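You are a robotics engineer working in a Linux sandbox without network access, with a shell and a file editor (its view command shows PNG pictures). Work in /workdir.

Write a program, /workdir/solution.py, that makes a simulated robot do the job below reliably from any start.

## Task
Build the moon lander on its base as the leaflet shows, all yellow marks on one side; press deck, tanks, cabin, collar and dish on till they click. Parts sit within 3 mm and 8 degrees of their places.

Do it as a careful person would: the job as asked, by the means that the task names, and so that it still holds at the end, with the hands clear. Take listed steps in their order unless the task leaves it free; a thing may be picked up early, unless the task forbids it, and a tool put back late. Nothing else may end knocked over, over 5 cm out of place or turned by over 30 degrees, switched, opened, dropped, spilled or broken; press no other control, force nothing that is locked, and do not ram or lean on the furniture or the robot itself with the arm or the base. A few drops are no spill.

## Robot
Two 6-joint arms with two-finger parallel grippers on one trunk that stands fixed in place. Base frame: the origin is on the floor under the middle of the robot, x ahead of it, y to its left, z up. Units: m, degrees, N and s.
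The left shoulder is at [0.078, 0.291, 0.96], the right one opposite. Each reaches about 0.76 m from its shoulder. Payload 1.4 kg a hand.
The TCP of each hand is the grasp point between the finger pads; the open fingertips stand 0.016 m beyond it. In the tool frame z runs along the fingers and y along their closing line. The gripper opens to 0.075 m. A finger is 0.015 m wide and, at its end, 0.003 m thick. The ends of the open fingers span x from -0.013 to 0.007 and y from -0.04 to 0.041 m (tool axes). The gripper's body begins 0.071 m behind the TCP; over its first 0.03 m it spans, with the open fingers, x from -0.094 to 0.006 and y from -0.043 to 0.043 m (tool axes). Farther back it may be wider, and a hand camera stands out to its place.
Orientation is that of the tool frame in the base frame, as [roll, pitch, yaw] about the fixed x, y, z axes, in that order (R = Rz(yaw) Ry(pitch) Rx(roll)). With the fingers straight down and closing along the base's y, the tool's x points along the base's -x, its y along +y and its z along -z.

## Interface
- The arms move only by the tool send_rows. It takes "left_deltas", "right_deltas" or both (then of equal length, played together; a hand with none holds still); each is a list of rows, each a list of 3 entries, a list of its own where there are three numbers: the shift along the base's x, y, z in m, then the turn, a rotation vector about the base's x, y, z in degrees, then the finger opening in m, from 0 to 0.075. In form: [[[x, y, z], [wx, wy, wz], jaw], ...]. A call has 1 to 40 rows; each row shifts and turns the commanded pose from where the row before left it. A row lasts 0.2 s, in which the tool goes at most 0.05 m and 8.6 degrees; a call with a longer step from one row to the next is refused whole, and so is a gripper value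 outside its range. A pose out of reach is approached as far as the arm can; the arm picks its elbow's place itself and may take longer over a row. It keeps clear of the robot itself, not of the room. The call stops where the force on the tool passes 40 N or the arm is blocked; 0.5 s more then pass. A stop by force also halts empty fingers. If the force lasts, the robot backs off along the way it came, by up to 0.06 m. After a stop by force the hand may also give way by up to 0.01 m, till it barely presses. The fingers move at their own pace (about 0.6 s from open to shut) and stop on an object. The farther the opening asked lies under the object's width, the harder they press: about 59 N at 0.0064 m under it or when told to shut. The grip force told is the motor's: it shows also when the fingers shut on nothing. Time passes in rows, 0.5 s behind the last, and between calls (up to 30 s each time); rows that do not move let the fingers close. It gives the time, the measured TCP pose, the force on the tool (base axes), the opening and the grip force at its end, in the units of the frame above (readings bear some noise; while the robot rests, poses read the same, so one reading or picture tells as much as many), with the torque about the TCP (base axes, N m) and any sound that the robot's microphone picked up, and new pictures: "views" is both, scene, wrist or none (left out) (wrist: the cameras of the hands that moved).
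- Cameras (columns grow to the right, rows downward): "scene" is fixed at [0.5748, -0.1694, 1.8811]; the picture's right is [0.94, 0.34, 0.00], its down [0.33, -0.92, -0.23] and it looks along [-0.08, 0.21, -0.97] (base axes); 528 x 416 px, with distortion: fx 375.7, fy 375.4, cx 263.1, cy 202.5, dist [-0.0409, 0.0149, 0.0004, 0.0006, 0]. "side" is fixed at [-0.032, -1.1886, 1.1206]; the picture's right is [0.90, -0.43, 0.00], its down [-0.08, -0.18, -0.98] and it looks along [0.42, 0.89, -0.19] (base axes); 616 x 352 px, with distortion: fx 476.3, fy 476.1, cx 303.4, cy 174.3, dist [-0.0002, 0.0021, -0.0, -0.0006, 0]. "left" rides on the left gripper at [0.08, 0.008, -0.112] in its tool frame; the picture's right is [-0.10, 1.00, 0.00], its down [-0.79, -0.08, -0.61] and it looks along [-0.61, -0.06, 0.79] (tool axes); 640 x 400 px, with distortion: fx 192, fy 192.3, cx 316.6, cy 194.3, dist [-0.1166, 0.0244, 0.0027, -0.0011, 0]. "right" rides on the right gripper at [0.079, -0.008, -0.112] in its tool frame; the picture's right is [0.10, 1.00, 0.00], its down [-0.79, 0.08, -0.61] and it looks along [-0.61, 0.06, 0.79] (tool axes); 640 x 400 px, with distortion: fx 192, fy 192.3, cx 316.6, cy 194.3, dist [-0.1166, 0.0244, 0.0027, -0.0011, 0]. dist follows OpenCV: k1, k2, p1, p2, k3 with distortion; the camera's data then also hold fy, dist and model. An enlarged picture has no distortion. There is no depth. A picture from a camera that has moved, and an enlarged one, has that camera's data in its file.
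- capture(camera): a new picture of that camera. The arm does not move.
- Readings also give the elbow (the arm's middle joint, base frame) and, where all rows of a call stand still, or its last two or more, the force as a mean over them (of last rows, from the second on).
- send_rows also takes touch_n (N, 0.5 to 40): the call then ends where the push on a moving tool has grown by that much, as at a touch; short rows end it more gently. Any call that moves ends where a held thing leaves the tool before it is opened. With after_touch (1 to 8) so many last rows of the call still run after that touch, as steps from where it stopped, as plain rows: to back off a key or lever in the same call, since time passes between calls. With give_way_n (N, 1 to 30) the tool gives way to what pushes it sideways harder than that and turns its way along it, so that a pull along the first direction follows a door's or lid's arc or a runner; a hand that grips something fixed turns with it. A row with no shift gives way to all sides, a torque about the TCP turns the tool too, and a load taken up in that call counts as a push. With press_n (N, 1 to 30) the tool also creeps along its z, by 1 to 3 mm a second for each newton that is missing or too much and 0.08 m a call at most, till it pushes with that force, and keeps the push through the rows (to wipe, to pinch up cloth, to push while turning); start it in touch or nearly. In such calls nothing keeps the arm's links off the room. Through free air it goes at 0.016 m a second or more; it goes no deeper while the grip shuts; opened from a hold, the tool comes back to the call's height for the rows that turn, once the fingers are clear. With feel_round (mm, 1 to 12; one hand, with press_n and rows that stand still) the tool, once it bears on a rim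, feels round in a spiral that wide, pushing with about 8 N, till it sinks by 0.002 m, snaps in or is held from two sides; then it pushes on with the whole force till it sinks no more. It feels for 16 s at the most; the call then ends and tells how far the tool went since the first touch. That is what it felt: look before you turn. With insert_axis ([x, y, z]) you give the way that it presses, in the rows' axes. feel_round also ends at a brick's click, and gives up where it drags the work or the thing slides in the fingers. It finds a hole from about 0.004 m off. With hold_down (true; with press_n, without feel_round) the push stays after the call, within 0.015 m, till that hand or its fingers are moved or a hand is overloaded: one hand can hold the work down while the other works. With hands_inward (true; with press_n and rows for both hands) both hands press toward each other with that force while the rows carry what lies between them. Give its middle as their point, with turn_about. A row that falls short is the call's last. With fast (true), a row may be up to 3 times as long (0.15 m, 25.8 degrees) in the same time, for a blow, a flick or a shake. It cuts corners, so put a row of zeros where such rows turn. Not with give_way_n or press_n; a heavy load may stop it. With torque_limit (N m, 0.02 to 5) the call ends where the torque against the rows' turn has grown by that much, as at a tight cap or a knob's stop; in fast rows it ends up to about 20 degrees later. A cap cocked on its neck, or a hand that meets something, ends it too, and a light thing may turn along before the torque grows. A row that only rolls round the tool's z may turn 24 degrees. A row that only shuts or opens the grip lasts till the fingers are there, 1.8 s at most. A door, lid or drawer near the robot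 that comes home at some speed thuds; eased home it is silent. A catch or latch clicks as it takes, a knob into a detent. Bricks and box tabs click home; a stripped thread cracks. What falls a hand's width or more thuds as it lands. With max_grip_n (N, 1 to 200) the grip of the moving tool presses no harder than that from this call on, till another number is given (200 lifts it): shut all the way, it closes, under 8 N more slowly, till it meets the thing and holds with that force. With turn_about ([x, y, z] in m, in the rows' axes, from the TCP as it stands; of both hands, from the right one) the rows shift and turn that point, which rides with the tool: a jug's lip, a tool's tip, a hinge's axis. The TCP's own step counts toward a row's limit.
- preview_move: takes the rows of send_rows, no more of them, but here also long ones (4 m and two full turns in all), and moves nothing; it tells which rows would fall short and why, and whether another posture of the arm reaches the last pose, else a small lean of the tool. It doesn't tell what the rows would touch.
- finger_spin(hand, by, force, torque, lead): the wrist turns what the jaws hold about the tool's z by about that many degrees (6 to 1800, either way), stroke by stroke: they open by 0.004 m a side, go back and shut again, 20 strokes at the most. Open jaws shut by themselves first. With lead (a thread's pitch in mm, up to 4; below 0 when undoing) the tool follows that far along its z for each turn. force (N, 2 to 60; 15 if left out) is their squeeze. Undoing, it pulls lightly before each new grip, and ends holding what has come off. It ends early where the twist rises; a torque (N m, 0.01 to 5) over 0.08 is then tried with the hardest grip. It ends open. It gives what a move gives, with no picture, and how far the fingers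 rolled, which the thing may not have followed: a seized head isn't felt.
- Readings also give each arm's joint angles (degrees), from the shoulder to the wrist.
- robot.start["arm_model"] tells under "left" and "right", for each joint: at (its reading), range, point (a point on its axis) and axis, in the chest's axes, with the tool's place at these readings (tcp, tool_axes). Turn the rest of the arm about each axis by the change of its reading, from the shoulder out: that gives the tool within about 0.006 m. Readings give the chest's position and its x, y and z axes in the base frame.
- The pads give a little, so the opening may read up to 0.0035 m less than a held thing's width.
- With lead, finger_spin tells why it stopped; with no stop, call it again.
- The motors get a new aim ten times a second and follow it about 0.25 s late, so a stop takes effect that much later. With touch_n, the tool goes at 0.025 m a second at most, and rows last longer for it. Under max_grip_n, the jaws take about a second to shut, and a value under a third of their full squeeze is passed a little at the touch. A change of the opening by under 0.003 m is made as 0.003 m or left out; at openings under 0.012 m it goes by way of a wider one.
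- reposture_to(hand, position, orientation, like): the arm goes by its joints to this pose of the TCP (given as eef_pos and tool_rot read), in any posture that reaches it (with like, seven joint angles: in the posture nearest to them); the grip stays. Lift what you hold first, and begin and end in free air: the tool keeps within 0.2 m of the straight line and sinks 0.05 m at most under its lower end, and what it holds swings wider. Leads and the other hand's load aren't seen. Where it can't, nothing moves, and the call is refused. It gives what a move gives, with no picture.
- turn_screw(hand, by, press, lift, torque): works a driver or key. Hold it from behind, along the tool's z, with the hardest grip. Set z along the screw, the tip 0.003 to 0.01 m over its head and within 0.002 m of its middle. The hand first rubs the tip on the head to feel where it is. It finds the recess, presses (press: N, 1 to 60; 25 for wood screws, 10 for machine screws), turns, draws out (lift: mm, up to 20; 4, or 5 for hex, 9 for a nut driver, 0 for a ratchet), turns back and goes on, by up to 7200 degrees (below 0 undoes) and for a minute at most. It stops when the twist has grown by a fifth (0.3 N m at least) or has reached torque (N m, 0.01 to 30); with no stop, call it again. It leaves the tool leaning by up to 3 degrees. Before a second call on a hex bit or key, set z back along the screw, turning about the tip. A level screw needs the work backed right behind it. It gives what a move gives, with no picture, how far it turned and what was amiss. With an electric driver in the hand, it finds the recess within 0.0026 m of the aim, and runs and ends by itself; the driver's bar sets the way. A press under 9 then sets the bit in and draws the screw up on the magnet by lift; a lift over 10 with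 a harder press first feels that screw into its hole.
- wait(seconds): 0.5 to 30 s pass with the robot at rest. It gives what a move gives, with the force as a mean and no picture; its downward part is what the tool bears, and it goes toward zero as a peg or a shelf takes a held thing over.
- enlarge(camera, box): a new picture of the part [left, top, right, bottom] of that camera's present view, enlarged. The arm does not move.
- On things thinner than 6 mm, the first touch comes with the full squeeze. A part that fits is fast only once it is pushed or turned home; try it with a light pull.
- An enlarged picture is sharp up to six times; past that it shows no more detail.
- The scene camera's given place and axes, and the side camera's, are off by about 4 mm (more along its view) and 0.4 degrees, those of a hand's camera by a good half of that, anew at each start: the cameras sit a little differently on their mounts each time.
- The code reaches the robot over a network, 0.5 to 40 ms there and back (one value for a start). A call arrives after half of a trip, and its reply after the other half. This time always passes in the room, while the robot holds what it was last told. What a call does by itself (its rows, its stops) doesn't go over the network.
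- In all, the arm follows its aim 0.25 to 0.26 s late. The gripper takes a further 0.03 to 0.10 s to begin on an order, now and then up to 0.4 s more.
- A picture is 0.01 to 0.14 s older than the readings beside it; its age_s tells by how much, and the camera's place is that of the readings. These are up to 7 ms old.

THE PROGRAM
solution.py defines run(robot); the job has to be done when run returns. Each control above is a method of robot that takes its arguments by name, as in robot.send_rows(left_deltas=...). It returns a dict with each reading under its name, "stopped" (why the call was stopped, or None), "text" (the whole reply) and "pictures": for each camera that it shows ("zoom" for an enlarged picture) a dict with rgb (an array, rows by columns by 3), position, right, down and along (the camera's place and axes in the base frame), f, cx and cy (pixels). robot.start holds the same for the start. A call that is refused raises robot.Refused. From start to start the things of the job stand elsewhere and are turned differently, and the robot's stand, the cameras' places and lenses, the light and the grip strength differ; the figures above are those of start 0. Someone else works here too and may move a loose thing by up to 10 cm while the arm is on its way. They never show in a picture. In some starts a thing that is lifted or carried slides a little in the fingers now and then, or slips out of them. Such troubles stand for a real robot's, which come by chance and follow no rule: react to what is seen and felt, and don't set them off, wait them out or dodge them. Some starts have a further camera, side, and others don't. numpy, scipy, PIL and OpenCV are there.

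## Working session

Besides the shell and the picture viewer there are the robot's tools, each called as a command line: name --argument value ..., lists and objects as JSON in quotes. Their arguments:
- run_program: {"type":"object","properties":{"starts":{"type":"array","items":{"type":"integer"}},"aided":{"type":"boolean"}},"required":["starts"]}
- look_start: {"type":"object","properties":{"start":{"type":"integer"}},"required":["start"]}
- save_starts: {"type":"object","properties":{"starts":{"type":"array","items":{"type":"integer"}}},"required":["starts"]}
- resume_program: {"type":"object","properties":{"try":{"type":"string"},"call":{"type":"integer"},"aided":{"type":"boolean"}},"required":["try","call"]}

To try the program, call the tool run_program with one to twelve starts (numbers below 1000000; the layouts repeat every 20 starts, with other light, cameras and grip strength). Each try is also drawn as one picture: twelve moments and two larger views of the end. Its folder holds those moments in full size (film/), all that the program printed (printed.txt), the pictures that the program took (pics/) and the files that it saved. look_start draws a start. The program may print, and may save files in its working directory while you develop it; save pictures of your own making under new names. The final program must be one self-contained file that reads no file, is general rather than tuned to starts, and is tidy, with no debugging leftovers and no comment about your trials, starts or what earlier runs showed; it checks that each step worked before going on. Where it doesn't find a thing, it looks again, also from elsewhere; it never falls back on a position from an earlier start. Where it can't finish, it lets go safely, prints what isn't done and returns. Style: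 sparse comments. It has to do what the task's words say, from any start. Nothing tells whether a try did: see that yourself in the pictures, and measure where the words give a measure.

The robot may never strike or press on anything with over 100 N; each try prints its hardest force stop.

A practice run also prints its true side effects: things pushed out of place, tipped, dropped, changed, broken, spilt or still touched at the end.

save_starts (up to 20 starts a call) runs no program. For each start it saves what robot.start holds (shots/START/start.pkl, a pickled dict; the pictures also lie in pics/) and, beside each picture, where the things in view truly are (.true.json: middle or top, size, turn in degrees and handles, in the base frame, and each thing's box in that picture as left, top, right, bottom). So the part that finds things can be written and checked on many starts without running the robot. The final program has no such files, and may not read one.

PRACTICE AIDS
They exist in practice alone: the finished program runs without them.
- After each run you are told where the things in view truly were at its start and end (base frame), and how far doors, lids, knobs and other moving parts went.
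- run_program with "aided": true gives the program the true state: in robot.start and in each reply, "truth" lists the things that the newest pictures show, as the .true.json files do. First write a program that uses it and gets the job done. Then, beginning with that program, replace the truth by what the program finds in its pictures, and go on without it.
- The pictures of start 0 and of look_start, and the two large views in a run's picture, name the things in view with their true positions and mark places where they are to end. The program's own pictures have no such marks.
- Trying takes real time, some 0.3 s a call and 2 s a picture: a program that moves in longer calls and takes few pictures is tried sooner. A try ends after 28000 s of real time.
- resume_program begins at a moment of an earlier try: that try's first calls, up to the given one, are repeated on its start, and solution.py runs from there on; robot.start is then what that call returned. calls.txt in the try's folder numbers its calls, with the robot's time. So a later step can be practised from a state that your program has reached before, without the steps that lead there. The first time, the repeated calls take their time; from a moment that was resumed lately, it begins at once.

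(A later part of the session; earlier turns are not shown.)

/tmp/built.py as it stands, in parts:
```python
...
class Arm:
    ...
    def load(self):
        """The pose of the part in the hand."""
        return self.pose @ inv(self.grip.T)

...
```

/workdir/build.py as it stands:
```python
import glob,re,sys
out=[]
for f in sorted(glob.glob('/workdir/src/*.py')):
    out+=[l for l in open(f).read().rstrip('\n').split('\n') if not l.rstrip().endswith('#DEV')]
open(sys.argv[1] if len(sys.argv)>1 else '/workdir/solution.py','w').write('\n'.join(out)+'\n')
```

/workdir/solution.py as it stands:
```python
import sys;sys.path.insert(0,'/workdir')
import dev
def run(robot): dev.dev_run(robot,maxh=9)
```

```bash
cd /workdir; ls v | head -50; ls shots | head -30
```

```text
a.png
b.png
c.png
ev.png
m.png
m0.png
m12.png
m16.png
m4.png
m8.png
parts10.pkl
parts20.pkl
parts21.pkl
parts22.pkl
parts23.pkl
parts24.pkl
parts26.pkl
parts28.pkl
parts31.pkl
parts34.pkl
parts35.pkl
parts36.pkl
parts37.pkl
parts39.pkl
parts8.pkl
0
1
10
11
12
13
14
15
16
17
18
19
2
3
4
5
6
7
8
9
```

```bash
cd /workdir && grep -n "^# ------" /tmp/built.py; sed -n '/^class Steps/,$p' /tmp/built.py | head -480
```

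```text
19:# ---------------------------------------------------------------- frames
91:# ---------------------------------------------------------------- shapes
227:# ---------------------------------------------------------------- the kit, in mm
371:# ---------------------------------------------------------------- the hand and its grips, in tool axes
521:# ---------------------------------------------------------------- parts and their places
598:# ---------------------------------------------------------------- pictures and edge fitting
903:# ---------------------------------------------------------------- arms; joint angles in degrees
1202:# ---------------------------------------------------------------- the room
1360:# ---------------------------------------------------------------- planning
1637:# ---------------------------------------------------------------- finding things from above
1987:# ---------------------------------------------------------------- moving and looking
2176:# ---------------------------------------------------------------- the steps of a plan
2452:# ---------------------------------------------------------------- the job
class Steps(Handling):

    def grasp_pose(self, part, move):
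        """The tool's pose for a grip; among obstacles the hand does not follow all of a part's unforeseen turn."""
        goal, shares = part.T @ move.grip.T @ frame(p=PAD), np.array([0, 0.5, 1])
        back = between(goal, move.T @ move.grip.T) * [0, 0, 0, 1, 1, 1]
        T = np.array([self.world.above_ground(U, move.opening)
                      for U in nudged(goal, np.outer(shares, back)) @ frame(p=-PAD)])
        cost = crowding(T, np.full(3, move.opening), self.world.things(part), np.zeros((1, 3, 3)))
        cost += awkward(move.arm.joints_for(T))
        return T[(np.minimum(cost, 50 - 10 * shares) + 10 * norm(back) * shares).argmin()]

    def pick(self, part, move):
        arm, part.T = move.arm, move.T
        self.travel(arm, raised(part.T @ move.grip.T, HOVER), move.opening)
        try:
            self.orient(arm)
        except Hitch:
            self.locate(arm, [(arm.picture(part.corners, 0.02), [part])])
        sights = self.inspect(arm, part)
        if part.kind.marked and reversed_marks(sights, part.T):
            part.T = part.T @ HALF_TURN
            move = replace(move, T=move.T @ HALF_TURN, grip=replace(move.grip, T=HALF_TURN @ move.grip.T))
        for _ in range(3):
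            goal = self.grasp_pose(part, move)
            tips, points = apply(goal, 0.016 * EZ), apply(part.T, part.shape.sample(200))
            top = points[norm((points - tips)[:, :2]) < move.opening / 2 + 0.012, 2].max(initial=tips[2])
            over = raised(goal, min(top - tips[2] + 0.006, HOVER - 0.004))
            arm.follow(arm.straight(over, 0.007))
            arm.settle(over, max((move.opening - move.grip.width) / 5, 0.0015), 3)
            arm.follow(arm.straight(raised(goal, 0.003), 0.007))
            self.inspect(arm, part, 1.5, 2.0)
            if arm.settle(self.grasp_pose(part, move), 0.002) < 0.0055:
                break
        self.close(arm, part, move.grip)
        self.lift(arm)
        self.measure_load(arm)
        self.check_ends(arm)

    def set_down(self, part, move):
        arm, ground = move.arm, self.world.mat.T[2, 3]
        place = move.T @ move.grip.T @ inv(arm.grip.T)
        place = raised(place, ground - apply(place, part.shape.corners)[:, 2].min())
        self.travel(arm, raised(place @ arm.grip.T, HOVER))
        self.orient(arm)
        self.measure_load(arm)
        arm.follow(arm.straight(raised(place @ arm.grip.T, 0.004), 0.007))
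        self.sink(arm, apply(arm.load, part.shape.corners)[:, 2].min() - ground + 0.002)
        self.let_go(arm, move.opening)
        part.T = shifted(move.T, (part.centre - apply(move.T, part.shape.centre)) * [1, 1, 0])
        self.lift(arm)

    def sink(self, arm, by):
        """Lowers the hand by the shoulder alone, so that the wrist stays as it is."""
        step = -by / leverage(arm.side, arm.links, arm.pose[:3, 3])[2, 1] * np.eye(6)[1]
        arm.follow(arm.links + step * np.linspace(0, 1, int(abs(by) / 0.003) + 2)[1:, None])

    def draw_near(self, taker, giver, hold, error, within):
        """The taker measures the offered part and moves to a pose in its axes; gives the miss that is left.
        A turn of the part is put down to the giver's grip, a shift to the taker's arm."""
        part, pivot = giver.part, giver.pose @ frame(p=PAD)
        sight = Sight(taker.picture(part.corners, 0.004 * error + 0.004), part.shape, self.blockers(taker, part))
        found = seek([sight], part.T, hinged(part.T, pivot, error, error))
        if found.score < 0.33:
            raise Hitch(f"the {taker.name} camera does not show the {part.kind.name}")
        moved = apply(found.T @ inv(part.T), pivot[:3, 3]) - pivot[:3, 3]
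        taker.trim, part.T = shifted(taker.trim, -moved), shifted(found.T, -moved)
        giver.grip = replace(giver.grip, T=inv(part.T) @ giver.pose)
        if norm(between(taker.pose, part.T @ hold)[:3]) > 0.005:
            taker.follow(taker.straight(part.T @ hold, 0.006))
        return taker.settle(part.T @ hold, within, 4)

    def hand_over(self, part, move):
        taker, giver, grip = move.arm, self.other(move.arm), move.grip
        self.travel(giver, move.T @ giver.grip.T)
        self.measure_load(giver)
        self.travel(taker, backed(part.T @ grip.T), move.opening, alone=False)
        for _ in range(3):
            if all(self.draw_near(taker, giver, backed(grip.T, back), error, 0.0012 + back / 15) < 0.0055
                   for back, error in ((0.017, 5.0), (0.0, 1.5), (0.0, 1.0))):
                break
        self.close(taker, part, grip, 0.001)
        giver.part = None
        self.let_go(giver, giver.grip.width + 0.008)
        giver.follow(giver.straight(backed(giver.pose)), hold=0)
        self.park(giver)
        self.measure_load(taker)

    def post_watcher(self, holder, seat):
        """Has the free arm look on from the side."""
        arm = self.other(holder)
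        T = vantage(arm, holder, seat, self.world)
        try:
            if T is not None:
                self.travel(arm, T, alone=False)
                self.orient(arm)
                self.watcher = arm
        except Hitch:
            self.park(arm)

    def watch(self, worker, part, seat):
        """Close views of a part and its seat from both arms, each camera placed by what carries the seat."""
        self.carried()
        carrier, sights = self.world.carrier(part.kind), []
        socket = apply(part.T, part.shape.corners[norm(part.shape.corners[:, :2]) < 0.07])
        near = [carrier] + ([self.world.carrier(carrier.kind)] if carrier.kind and carrier.kind.round else [])
        built = [self.world.base] + [thing for thing in self.world.fitted() if thing is not part]
        for arm in filter(None, (worker, self.watcher)):
            view = arm.picture(np.vstack([socket, seat[:3, 3]]), 0.016 if arm is worker else 0.03)
            wide = [] if carrier.kind else [(arm.picture(), self.world.fixtures)]
            for marks in (near, built):
                with contextlib.suppress(Hitch):
                    self.locate(arm, [(view, marks)] + wide)
                    sights.append(Sight(view, part.shape, self.blockers(arm, part)))
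                    break
        if not sights:
            raise Hitch(f"no camera shows the seat of the {part.kind.name}")
        return sights

    def study(self, arm, seat):
        """The pose of the part in the hand, in the axes of its seat."""
        self.measure_load(arm, self.watch(arm, arm.part, seat))
        found = inv(seat) @ arm.load
        return found

    def align(self, arm, seat, aside):
        """Brings the socket to where lowering the shoulder takes it onto the peg, or a little aside."""
        kind = arm.part.kind
        top = apply(seat, kind.peg * EZ) + aside
        for attempt in range(14):
            found = self.study(arm, seat)
            mouth = arm.load[:3, 3]
            J = leverage(arm.side, arm.links, mouth)[:3, :3]
            slant = J[:, 1] / J[2, 1]
            height = mouth[2] - top[2]
            miss = (mouth - top - (height + 0.0007) * slant)[:2]
            turned = np.degrees(norm(rotvec(found[:3, :3])[:2 if kind.round else 3]))
            if norm(miss) < (0.8 + 0.06 * attempt) * MM and turned < 2 + 0.15 * attempt and height < 0.012:
                break
            goal = shifted(seat, top - seat[:3, 3] + 0.007 * slant) @ arm.grip.T
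            if height > 0.016 or turned > 1.8 + 0.15 * attempt:
                arm.follow(arm.straight(raised(goal, 0.002), 0.006))
                continue
            flat = J[:2] - np.outer(slant[:2], J[2])
            step = np.zeros(6)
            step[[0, 2]] = np.linalg.solve(flat[:, [0, 2]], -miss)
            step[:3] *= norm(flat.T) * abs(step[:3]) > 0.0004
            after = height + J[2] @ step[:3]
            if not 0.0025 < after < 0.011:
                step[1] = (0.007 - after) / J[2, 1]
            arm.follow([arm.links + step])
        return height

    def engage(self, arm, seat):
        """Lowers the socket onto its peg. It is aimed short, as the wrist lets it slide on till it drops in."""
        kind = arm.part.kind
        slide = sliding(arm.side, arm.links, arm.load[:3, 3])
        for extra in (0, 1.2, -1.2, 0, 2.2, -2.2):
            by = self.align(arm, seat, -(2.8 * slide + extra * unit(slide)) * MM) + min(kind.peg, 0.008)
            for step in range(4):
                if step % 2 and above < 0.0022 and norm(aside) < 0.002:
                    self.push(arm, seat, (6,))
                else:
                    self.sink(arm, by)
                found = self.study(arm, seat)
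                aside, above = seat[:3, :2] @ found[:2, 3], found[2, 3] - kind.peg
                if above < -0.0015 and norm(aside) < (0.006 if kind.name == "bell" else 0.0027):
                    return found
                coming = np.clip(aside @ unit(slide), -0.007 * norm(slide), 0) * unit(slide)
                if norm(aside - coming) > 0.0018 + max(above - 0.001, 0) * 0.5:
                    break
                by = max(above, 0) + 0.007
            self.sink(arm, min(above, 0) - 0.012)
        raise Hitch(f"the {kind.name} does not find its peg")

    def slide_down(self, arm, seat, height):
        """Lowers a part along a long post; it is centred first, or it catches where the post widens."""
        for _ in range(5):
            if height < 0.014:
                return
            for _ in range(3):
                arm.settle(raised(seat, height + 0.001) @ arm.grip.T, 0.0007, 1)
                if norm(self.study(arm, seat)[:2, 3]) < 0.0012:
                    break
            arm.follow(arm.straight(raised(seat, 0.004) @ arm.grip.T, 0.004))
            height = self.study(arm, seat)[2, 3]

    def push(self, arm, seat, forces):
        """Aims the part at its seat, and then past it with each force in turn, till it clicks."""
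        mouth, clicks = apply(inv(arm.pose), arm.load[:3, 3]), self.robot.clicks
        q = arm.trimmed(shifted(arm.load, seat[:3, 3] - arm.load[:3, 3]) @ arm.grip.T, mouth, 180)
        lead = q + arm.drag.mean(0) + np.ptp(arm.drag, axis=0) / 2 * np.eye(6)[1]
        past = windup(arm.side, q, seat[:3, 3], -EZ)
        count = max(int(norm((seat - arm.load)[:3, 3]) / 0.0025), 4)
        aims, reached = list(np.linspace(arm.aim, lead, count)[1:]), 0
        for force in forces:
            aims += [lead + f * past for f in [*np.arange(reached, force, 2.5), force, force]]
            try:
                arm.send(aims)
            except Stop:
                return
            aims, reached = [], force
            if self.robot.clicks > clicks:
                break
        arm.send([lead + f * past for f in np.linspace(reached, 1, int(reached / 6) + 2)[1:]])

    def holds_fast(self, arm, seat):
        """Whether the part stays down on its seat under a light pull."""
        self.sink(arm, -0.005)
        height = self.study(arm, seat)[2, 3]
        self.sink(arm, 0.005)
        return max(height, self.study(arm, seat)[2, 3]) < 0.002

    def drive_home(self, arm, seat):
        kind, clicks = arm.part.kind, self.robot.clicks
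        self.slide_down(arm, seat, self.engage(arm, seat)[2, 3])
        for force, drop in ((4, 0.0013), (8, 0.0013), (12, min(kind.peg / 2, 0.005))):
            if self.robot.clicks == clicks:
                self.push(arm, seat, (13, 19, 25, 31) if kind.clicks else (force,))
            height = self.study(arm, seat)[2, 3]
            if self.robot.clicks > clicks if kind.clicks else height < drop:
                return
        if not (kind.clicks and self.holds_fast(arm, seat)):
            raise Hitch(f"the {kind.name} does not go home")

    def straighten(self, arm, part, pose, grip):
        """Takes hold again of a part that has turned on its peg, and turns it back."""
        seat = part.T
        for goal in (shifted(pose, (arm.pose - pose)[:3, 3] / 2), pose):
            arm.follow(arm.straight(goal))
            arm.settle(goal, 0.0012)
        self.close(arm, part, grip)
        part.seat = None
        self.study(arm, seat)
        arm.settle(seat @ arm.grip.T, 0.002, 2)
        self.study(arm, seat)
        self.push(arm, seat, (4,))

    def release(self, part, move):
        """Lets go of a part on its seat, and makes sure that the fingers have not moved it."""
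        arm = move.arm
        for tries_left in (2, 1, 0):
            pose, grip = arm.pose, arm.grip
            self.let_go(arm, move.opening)
            part.T, part.seat = move.T, move.seat
            self.withdraw(arm)
            if part.kind.clicks:
                return
            shift, turned, twist = self.misfit(part, self.watch(arm, part, move.T))
            if twist < TWIST and shift < 0.002 or twist > 15 or shift > 0.006 or not tries_left:
                break
            self.straighten(arm, part, pose, grip)
        if not in_place(shift, turned):
            self.world.unseat(part)
            raise Hitch(f"the {part.kind.name} did not stay on its seat")

    def fit(self, part, move):
        arm, kind, seat, clicks = move.arm, part.kind, move.T, self.robot.clicks
        self.travel(arm, raised(seat, kind.peg + 0.025) @ arm.grip.T)
        self.orient(arm)
        self.post_watcher(arm, seat)
        self.check_ends(arm, seat)
        try:
            self.drive_home(arm, seat)
        except Hitch:
            if not (kind.clicks and self.robot.clicks > clicks):
                raise
        self.release(part, move)
        self.park(self.other(arm))


# ---------------------------------------------------------------- the job

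SEARCH_ORDER = ("deck", "cabin", "wing", "bell", "dish", "orange tank", "white tank", "rover", "collar", "leg")
LOOKOUTS = ((0.33, 0.16, 1.04, 0), (0.34, 0.42, 1.04, 15))


class Job(Steps):
    """Works through the leaflet, and gets over what goes wrong."""

    def __init__(self, robot):
        super().__init__(robot)
        self.plan, self.failed, self.stuck, self.amiss = None, [], [], []
        self.moves, self.misses, self.upset = 0, 0, False

    @property
    def holder(self):
        return next((arm for arm in self.arms if arm.part), None)

    def search(self, camera, wide, doubted=()):
        """Adds to the world what a camera shows of the things still missing; gives the room taken by the leaflet."""
        world, whole = self.world, overview(self.robot, camera, wide, self.world.mat.T)
        if world.base:
            world.follow_base(whole)
        for kind in FIXTURES:
            for thing in [] if getattr(world, kind.name) else Scan(whole, world, [world.mat]).find(kind, 1):
                setattr(world, kind.name, Thing(thing.shape, thing.T))
        scan = Scan(whole, world, world.fixtures + world.fitted(), doubted)
        for part in world.loose():
            scan.claim(part)
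        for name in SEARCH_ORDER:
            world.parts += scan.find(KINDS[name], world.missing([name]))
        world.settle_found()
        return scan.leaflet

    def survey(self):
        """Finds the loose parts anew from above."""
        wide = take_picture(self.robot, "scene", None)
        world = self.world = self.world or World(Thing(MAT, find_mat(wide)))
        world.parts, self.plan = world.fitted() + [arm.part for arm in self.arms if arm.part], None
        world.clutter = self.search("scene", wide, world.doubted)

    def look_again(self, names):
        """Looks with the hands' cameras, from place after place, while something is missing."""
        for (x, y, z, yaw), arm in itertools.product(LOOKOUTS, self.arms):
            if self.world.missing(names) or not (self.world.base and self.world.rack):
                self.travel(arm, frame(leaning(turn(EZ, yaw * arm.side) @ EY, -EZ, 28), (x, -y * arm.side, z)))
                self.orient(arm)
                self.search(arm.name, arm.picture())

    def begin(self):
        for arm in self.arms:
            arm.aim_at(arm.q)
            arm.follow([PARK], 0.05, hold=0)
        self.survey()
        self.look_again(KINDS)
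        if not (self.world.base and self.world.rack):
            raise Hitch("the base and the rack are not both in view")
        for arm in self.arms:
            above = apply(self.world.mat.T, np.array([-0.03, -0.16 * arm.side, 0.13]))
            self.travel(arm, frame(leaning(turn(EZ, 15 * arm.side) @ EY, -EZ, 20), above), 0.05)
            self.calibrate(arm)

    def first_move(self, parts, names):
        """A move for the uppermost of the parts that can be got at. Those of other steps are only put aside."""
        for part in sorted(parts, key=lambda part: -part.centre[2]):
            self.plan = Plan(self.world, self.arms, part, self.failed, names)
            move = self.plan.next_move(self.holder)
            if move:
                return move
            self.stuck.append(self.plan)

    def next_move(self, names):
        holder, plan, self.stuck = self.holder, self.plan, []
        if plan and (plan.part is holder.part if holder else plan.part in self.world.loose(names)):
            move = plan.next_move(holder)
            if move:
                return move
        if not holder and not self.world.loose(names):
            self.look_again(names)
        move = self.first_move([holder.part] if holder else self.world.loose(names), names)
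        for plan in [] if holder else itertools.islice(self.stuck, 6):
            move = move or self.first_move(plan.blockers(), names)
        if not move:
            name = holder.part.kind.name if holder else " or ".join(names)
            if holder:
                self.lay_down(holder)
            raise Hitch(f"there is no way on with the {name}")
        return move

    def blame(self, arm, T):
        self.failed.append((arm, T))
        self.plan = None

    def advance(self, names):
        """Makes the next move. Later plans shun a move that fails, and a grip that keeps leading to detours."""
        if self.holder and self.misses >= 3:
            self.moves = self.misses = 0
            self.put_away()
            raise Hitch("the part is put down and looked at anew")
        holder, move = self.holder, self.next_move(names)
        part, self.moves = self.plan.part, self.moves + 1
        if holder and move.verb != "fit" and self.moves > 5:
            self.blame(holder, holder.grip.T)
        try:
            getattr(self, move.verb.replace(" ", "_"))(part, move)
        except (Hitch, ValueError):
            self.blame(move.arm, move.T @ move.grip.T)
            self.misses += move.verb == "fit"
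            raise

    def recover(self):
        """Gets the hands clear, and finds out what they hold and where everything lies."""
        if self.watcher:
            self.park(self.watcher)
        for arm in sorted(self.arms, key=lambda arm: bool(arm.part)):
            if arm.part and arm.width < arm.grip.least:
                arm.part = arm.grip = None
            if not arm.part and arm.jaw < arm.width + 0.002:
                arm.set_jaw(arm.width + 0.008)
            if abs(arm.q - PARK).max() > 5:
                with contextlib.suppress(Hitch):
                    (self.lift if arm.part else self.withdraw)(arm)
        if self.holder:
            with contextlib.suppress(Hitch):
                return self.measure_load(self.holder)
            self.lay_down(self.holder)
        self.clear_off()
        self.survey()

    def clear_off(self):
        for arm in self.arms:
            self.park(arm)

    def persist(self, step, done=lambda: True, patience=12):
        """Takes a step again and again till it is done, recovering from each hitch."""
        for _ in range(3 * patience):
            try:
                if self.upset and self.world:
                    self.recover()
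                self.upset = False
                step()
            except (Hitch, ValueError) as hitch:
                self.upset, patience = True, patience - 1
                if not patience:
                    raise Hitch(hitch) from None
                print("Trying again:", hitch)
            else:
                if done():
                    return
        raise Hitch("the moves lead nowhere")

    def add_part(self, names):
        count, self.failed, self.moves, self.misses = len(self.world.fitted(names)), [], 0, 0
        self.persist(lambda: len(self.world.fitted(names)) > count or self.advance(names),
                     lambda: len(self.world.fitted(names)) > count)

    def review(self):
        """Looks the lander over from both sides, and notes the parts that are not in their places."""
        sights = {part: [] for part in self.world.fitted()}
        for arm in self.arms:
            beside = self.world.base.T[:3, 3] + [-0.15, -0.2 * arm.side, 0.22]
            self.travel(arm, frame(leaning(turn(EZ, 50 * arm.side) @ EY, -EZ, 40), beside))
            self.orient(arm)
            view = arm.picture(np.vstack([part.corners for part in sights]))
            self.locate(arm, [(view, [self.world.base, *sights])])
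            for part in sights:
                sights[part].append(Sight(view, part.shape, self.blockers(arm, part)))
        self.amiss = [part for part in sights if not in_place(*self.misfit(part, sights[part])[:2])]

    def build(self):
        for names in STEPS:
            while len(self.world.fitted(names)) < sum(len(KINDS[name].seats) for name in names):
                self.add_part(names)
        self.persist(self.review, patience=3)

    def mend(self):
        """Fits those parts anew that were found amiss and can still be taken off."""
        parts = [part for part in self.amiss if part.kind.name in ("rover", "leg", "wing")]
        if parts:
            for part in parts:
                self.world.unseat(part)
            self.upset = True
            self.build()

    def lay_down(self, arm):
        """Lowers whatever the hand holds to a free spot of the mat, and lets go of it."""
        for point in self.world.clearings(arm.part):
            T = frame(leaning(EY, -EZ, 20))
            low = np.vstack([hand_at(T, arm.width), apply(T @ inv(arm.grip.T), arm.part.shape.corners)])[:, 2].min()
            with contextlib.suppress(Hitch):
                self.travel(arm, shifted(T, point + (HOVER - low) * EZ))
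                self.lift(arm, 0.003 - HOVER)
                self.let_go(arm, arm.width + 0.012)
                return self.lift(arm)

    def put_away(self):
        """Sets down what a hand still holds."""
        with contextlib.suppress(Hitch):
            self.plan = None
            self.persist(lambda: self.holder and self.advance(()), lambda: not self.holder, 2)
        if self.holder:
            self.lay_down(self.holder)

    def left_to_do(self):
        done = [part.kind.name for part in self.world.fitted() if part not in self.amiss] if self.world else []
        return [name for name, kind in KINDS.items() for _ in kind.seats[done.count(name):]]


def run(robot):
```

```bash
cd /workdir && ls runs | head -12; ls runs/001_start0 runs/001_start0/pics runs/002_start0 runs/003_start0 runs/006_start0 2>/dev/null | head -150 | tr '\n' ' '; python - <<'E'
import json,glob
f=glob.glob('/workdir/shots/0/pics/*scene*.true.json')+glob.glob('/workdir/shots/0/*scene*.true.json')
print(f)
d=json.load(open(f[0]))
print(json.dumps(d)[:200])
for t in (d if isinstance(d,list) else d.get('things',d.values())):
    if 'rover' in json.dumps(t): print(t)
E
```

```text
002_start0
003_start0
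004_start0
005_start0
006_start0
006_start19
007_start0
008_start0
009_start20
010_start8
011_start8
012_start10
runs/002_start0: base.png calls.txt deck.png film.png leaf.png leaf1.png leaf2.png leafs.png legs.png printed.txt sideall.png solution.py tanks.png  runs/003_start0: a0.pkl a0.png a1.pkl a1.png a2.pkl a2.png calls.txt film.png printed.txt s1.pkl s1.png s2.pkl s2.png solution.py  runs/006_start0: bell0.pkl bell0.png bell0_w.pkl bell0_w.png bell1.pkl bell1.png bell1_w.pkl bell1_w.png bell2.pkl bell2.png bell2_w.pkl bell2_w.png cabin0.pkl cabin0.png cabin0_w.pkl cabin0_w.png cabin1.pkl cabin1.png cabin1_w.pkl cabin1_w.png cabin2.pkl cabin2.png cabin2_w.pkl cabin2_w.png calls.txt collar0.pkl collar0.png collar0_w.pkl collar0_w.png collar1.pkl collar1.png collar1_w.pkl collar1_w.png collar2.pkl collar2.png collar2_w.pkl collar2_w.png deck1.pkl deck1.png deck1_w.pkl deck1_w.png deck2.pkl deck2.png deck2_w.pkl deck2_w.png dish0.pkl dish0.png dish0_w.pkl dish0_w.png dish1.pkl dish1.png dish1_w.pkl dish1_w.png dish2.pkl dish2.png dish2_w.pkl dish2_w.png film.png grip0.pkl grip0.png grip0b.pkl grip0b.png grip1.pkl grip1.png grip1b.pkl grip1b.png leg0.pkl leg0.png leg0_w.pkl leg0_w.png leg1.pkl leg1.png leg1_w.pkl leg1_w.png leg2.pkl leg2.png leg2_w.pkl leg2_w.png log.pkl out.txt post0.pkl post0.png post0_w.pkl post0_w.png post1.pkl post1.png post1_w.pkl post1_w.png post2.pkl post2.png post2_w.pkl post2_w.png printed.txt rover0.pkl rover0.png rover0_w.pkl rover0_w.png rover1.pkl rover1.png rover1_w.pkl rover1_w.png rover2.pkl rover2.png rover2_w.pkl rover2_w.png sc.pkl sc.png sc0.pkl sc0.png sc1.pkl sc1.png sc2.pkl sc2.png sc3.pkl sc3.png sc4.pkl sc4.png sc5.pkl ['/workdir/shots/0/pics/000_scene.true.json']
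{"time_s": 0.0, "things": [{"name": "engine bell", "centre": [0.404, 0.196, 0.766], "size": [0.05, 0.05, 0.034], "yaw": -93.0, "tilt": 0, "foot_top_z": [0.749, 0.783], "box": [244, 149, 261, 165]}, {"
{'name': 'moon rover', 'centre': [0.508, -0.267, 0.758], 'size': [0.034, 0.022, 0.018], 'yaw': -28.0, 'tilt': 0, 'foot_top_z': [0.749, 0.767], 'box': [225, 305, 237, 317]}
```

```bash
cd /workdir && python - <<'E'
from PIL import Image
fs=['runs/002_start0/leaf1.png','runs/002_start0/leaf2.png','runs/006_start0/rover0.png','runs/006_start0/rover1.png','runs/006_start0/rover2.png','runs/006_start19/rover1.png']
import os
ims=[Image.open(f).convert('RGB') for f in fs if os.path.exists(f)]
print([i.size for i in ims])
w=max(i.size[0] for i in ims);h=max(i.size[1] for i in ims)
M=Image.new('RGB',(w*2,h*3))
for k,i in enumerate(ims): M.paste(i,(k%2*w,k//2*h))
M.save('v/a.png')
E
```

```text
[(528, 419), (528, 419), (640, 397), (640, 397), (640, 397)]
```

View /workdir/v/a.png

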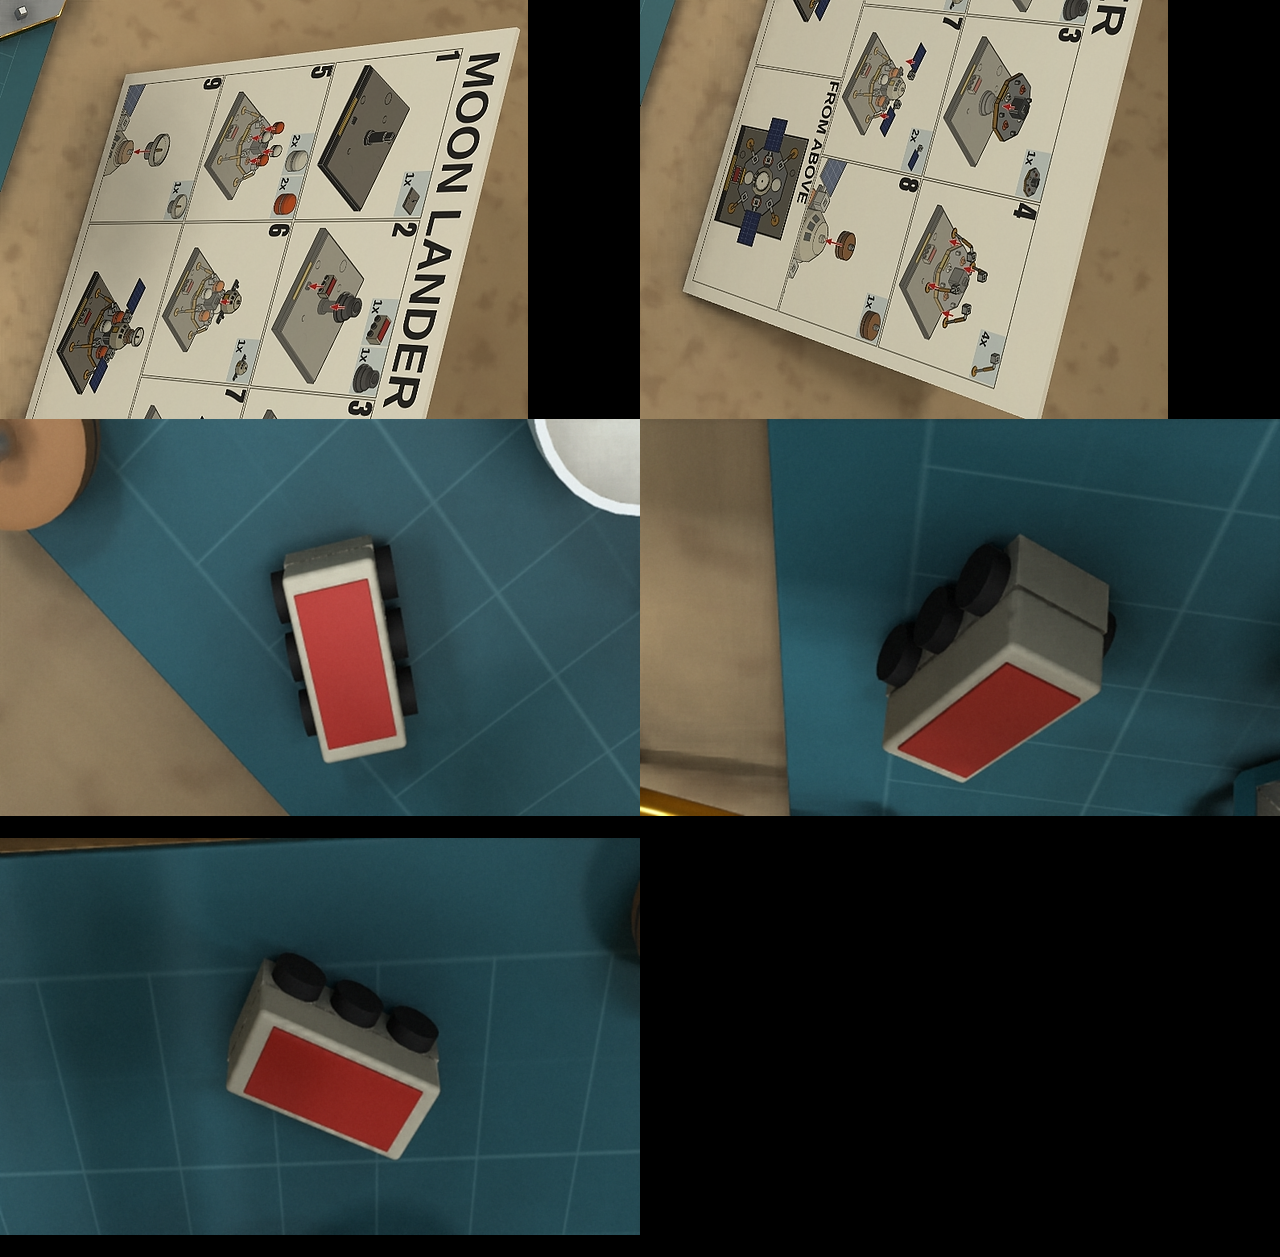

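```bash
cd /workdir && python build.py && python lint.py solution.py && cp solution.py solution_built.py && grep -n "open(\|pickle\|/workdir\|DEV\|log(" solution.py; tail -22 solution.py; md5sum solution.py
```

```text
unused globals ['run']
unused method Steps pick
unused method Steps set_down
unused method Steps hand_over
unused method Steps fit
long []
lines 2673
665:            self.blurs[sigma] = cv2.GaussianBlur(np.log(self.rgb.astype(np.float32) + 20), (0, 0), sigma)
1472:        best = max(best, (np.log(shown + 1e-6) - cost[k], poses[k]), key=lambda pair: pair[0])
1783:        image = np.log(cv2.GaussianBlur(small.rgb.astype(np.float32), (0, 0), 0.5) + 5)
        if self.holder:
            self.lay_down(self.holder)

    def left_to_do(self):
        done = [part.kind.name for part in self.world.fitted() if part not in self.amiss] if self.world else []
        return [name for name, kind in KINDS.items() for _ in kind.seats[done.count(name):]]


def run(robot):
    job = Job(robot)
    try:
        job.persist(job.begin, patience=3)
        job.build()
        job.mend()
    except Hitch as hitch:
        print("Giving up:", hitch)
    if job.world:
        job.put_away()
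        with contextlib.suppress(Hitch):
            job.persist(job.clear_off, patience=3)
    left = job.left_to_do()
    print("Not fitted: " + ", ".join(left) if left else "The lander is built.")
a7faa15a0cd4998d347ab0b6dd7a8e79  solution.py
```

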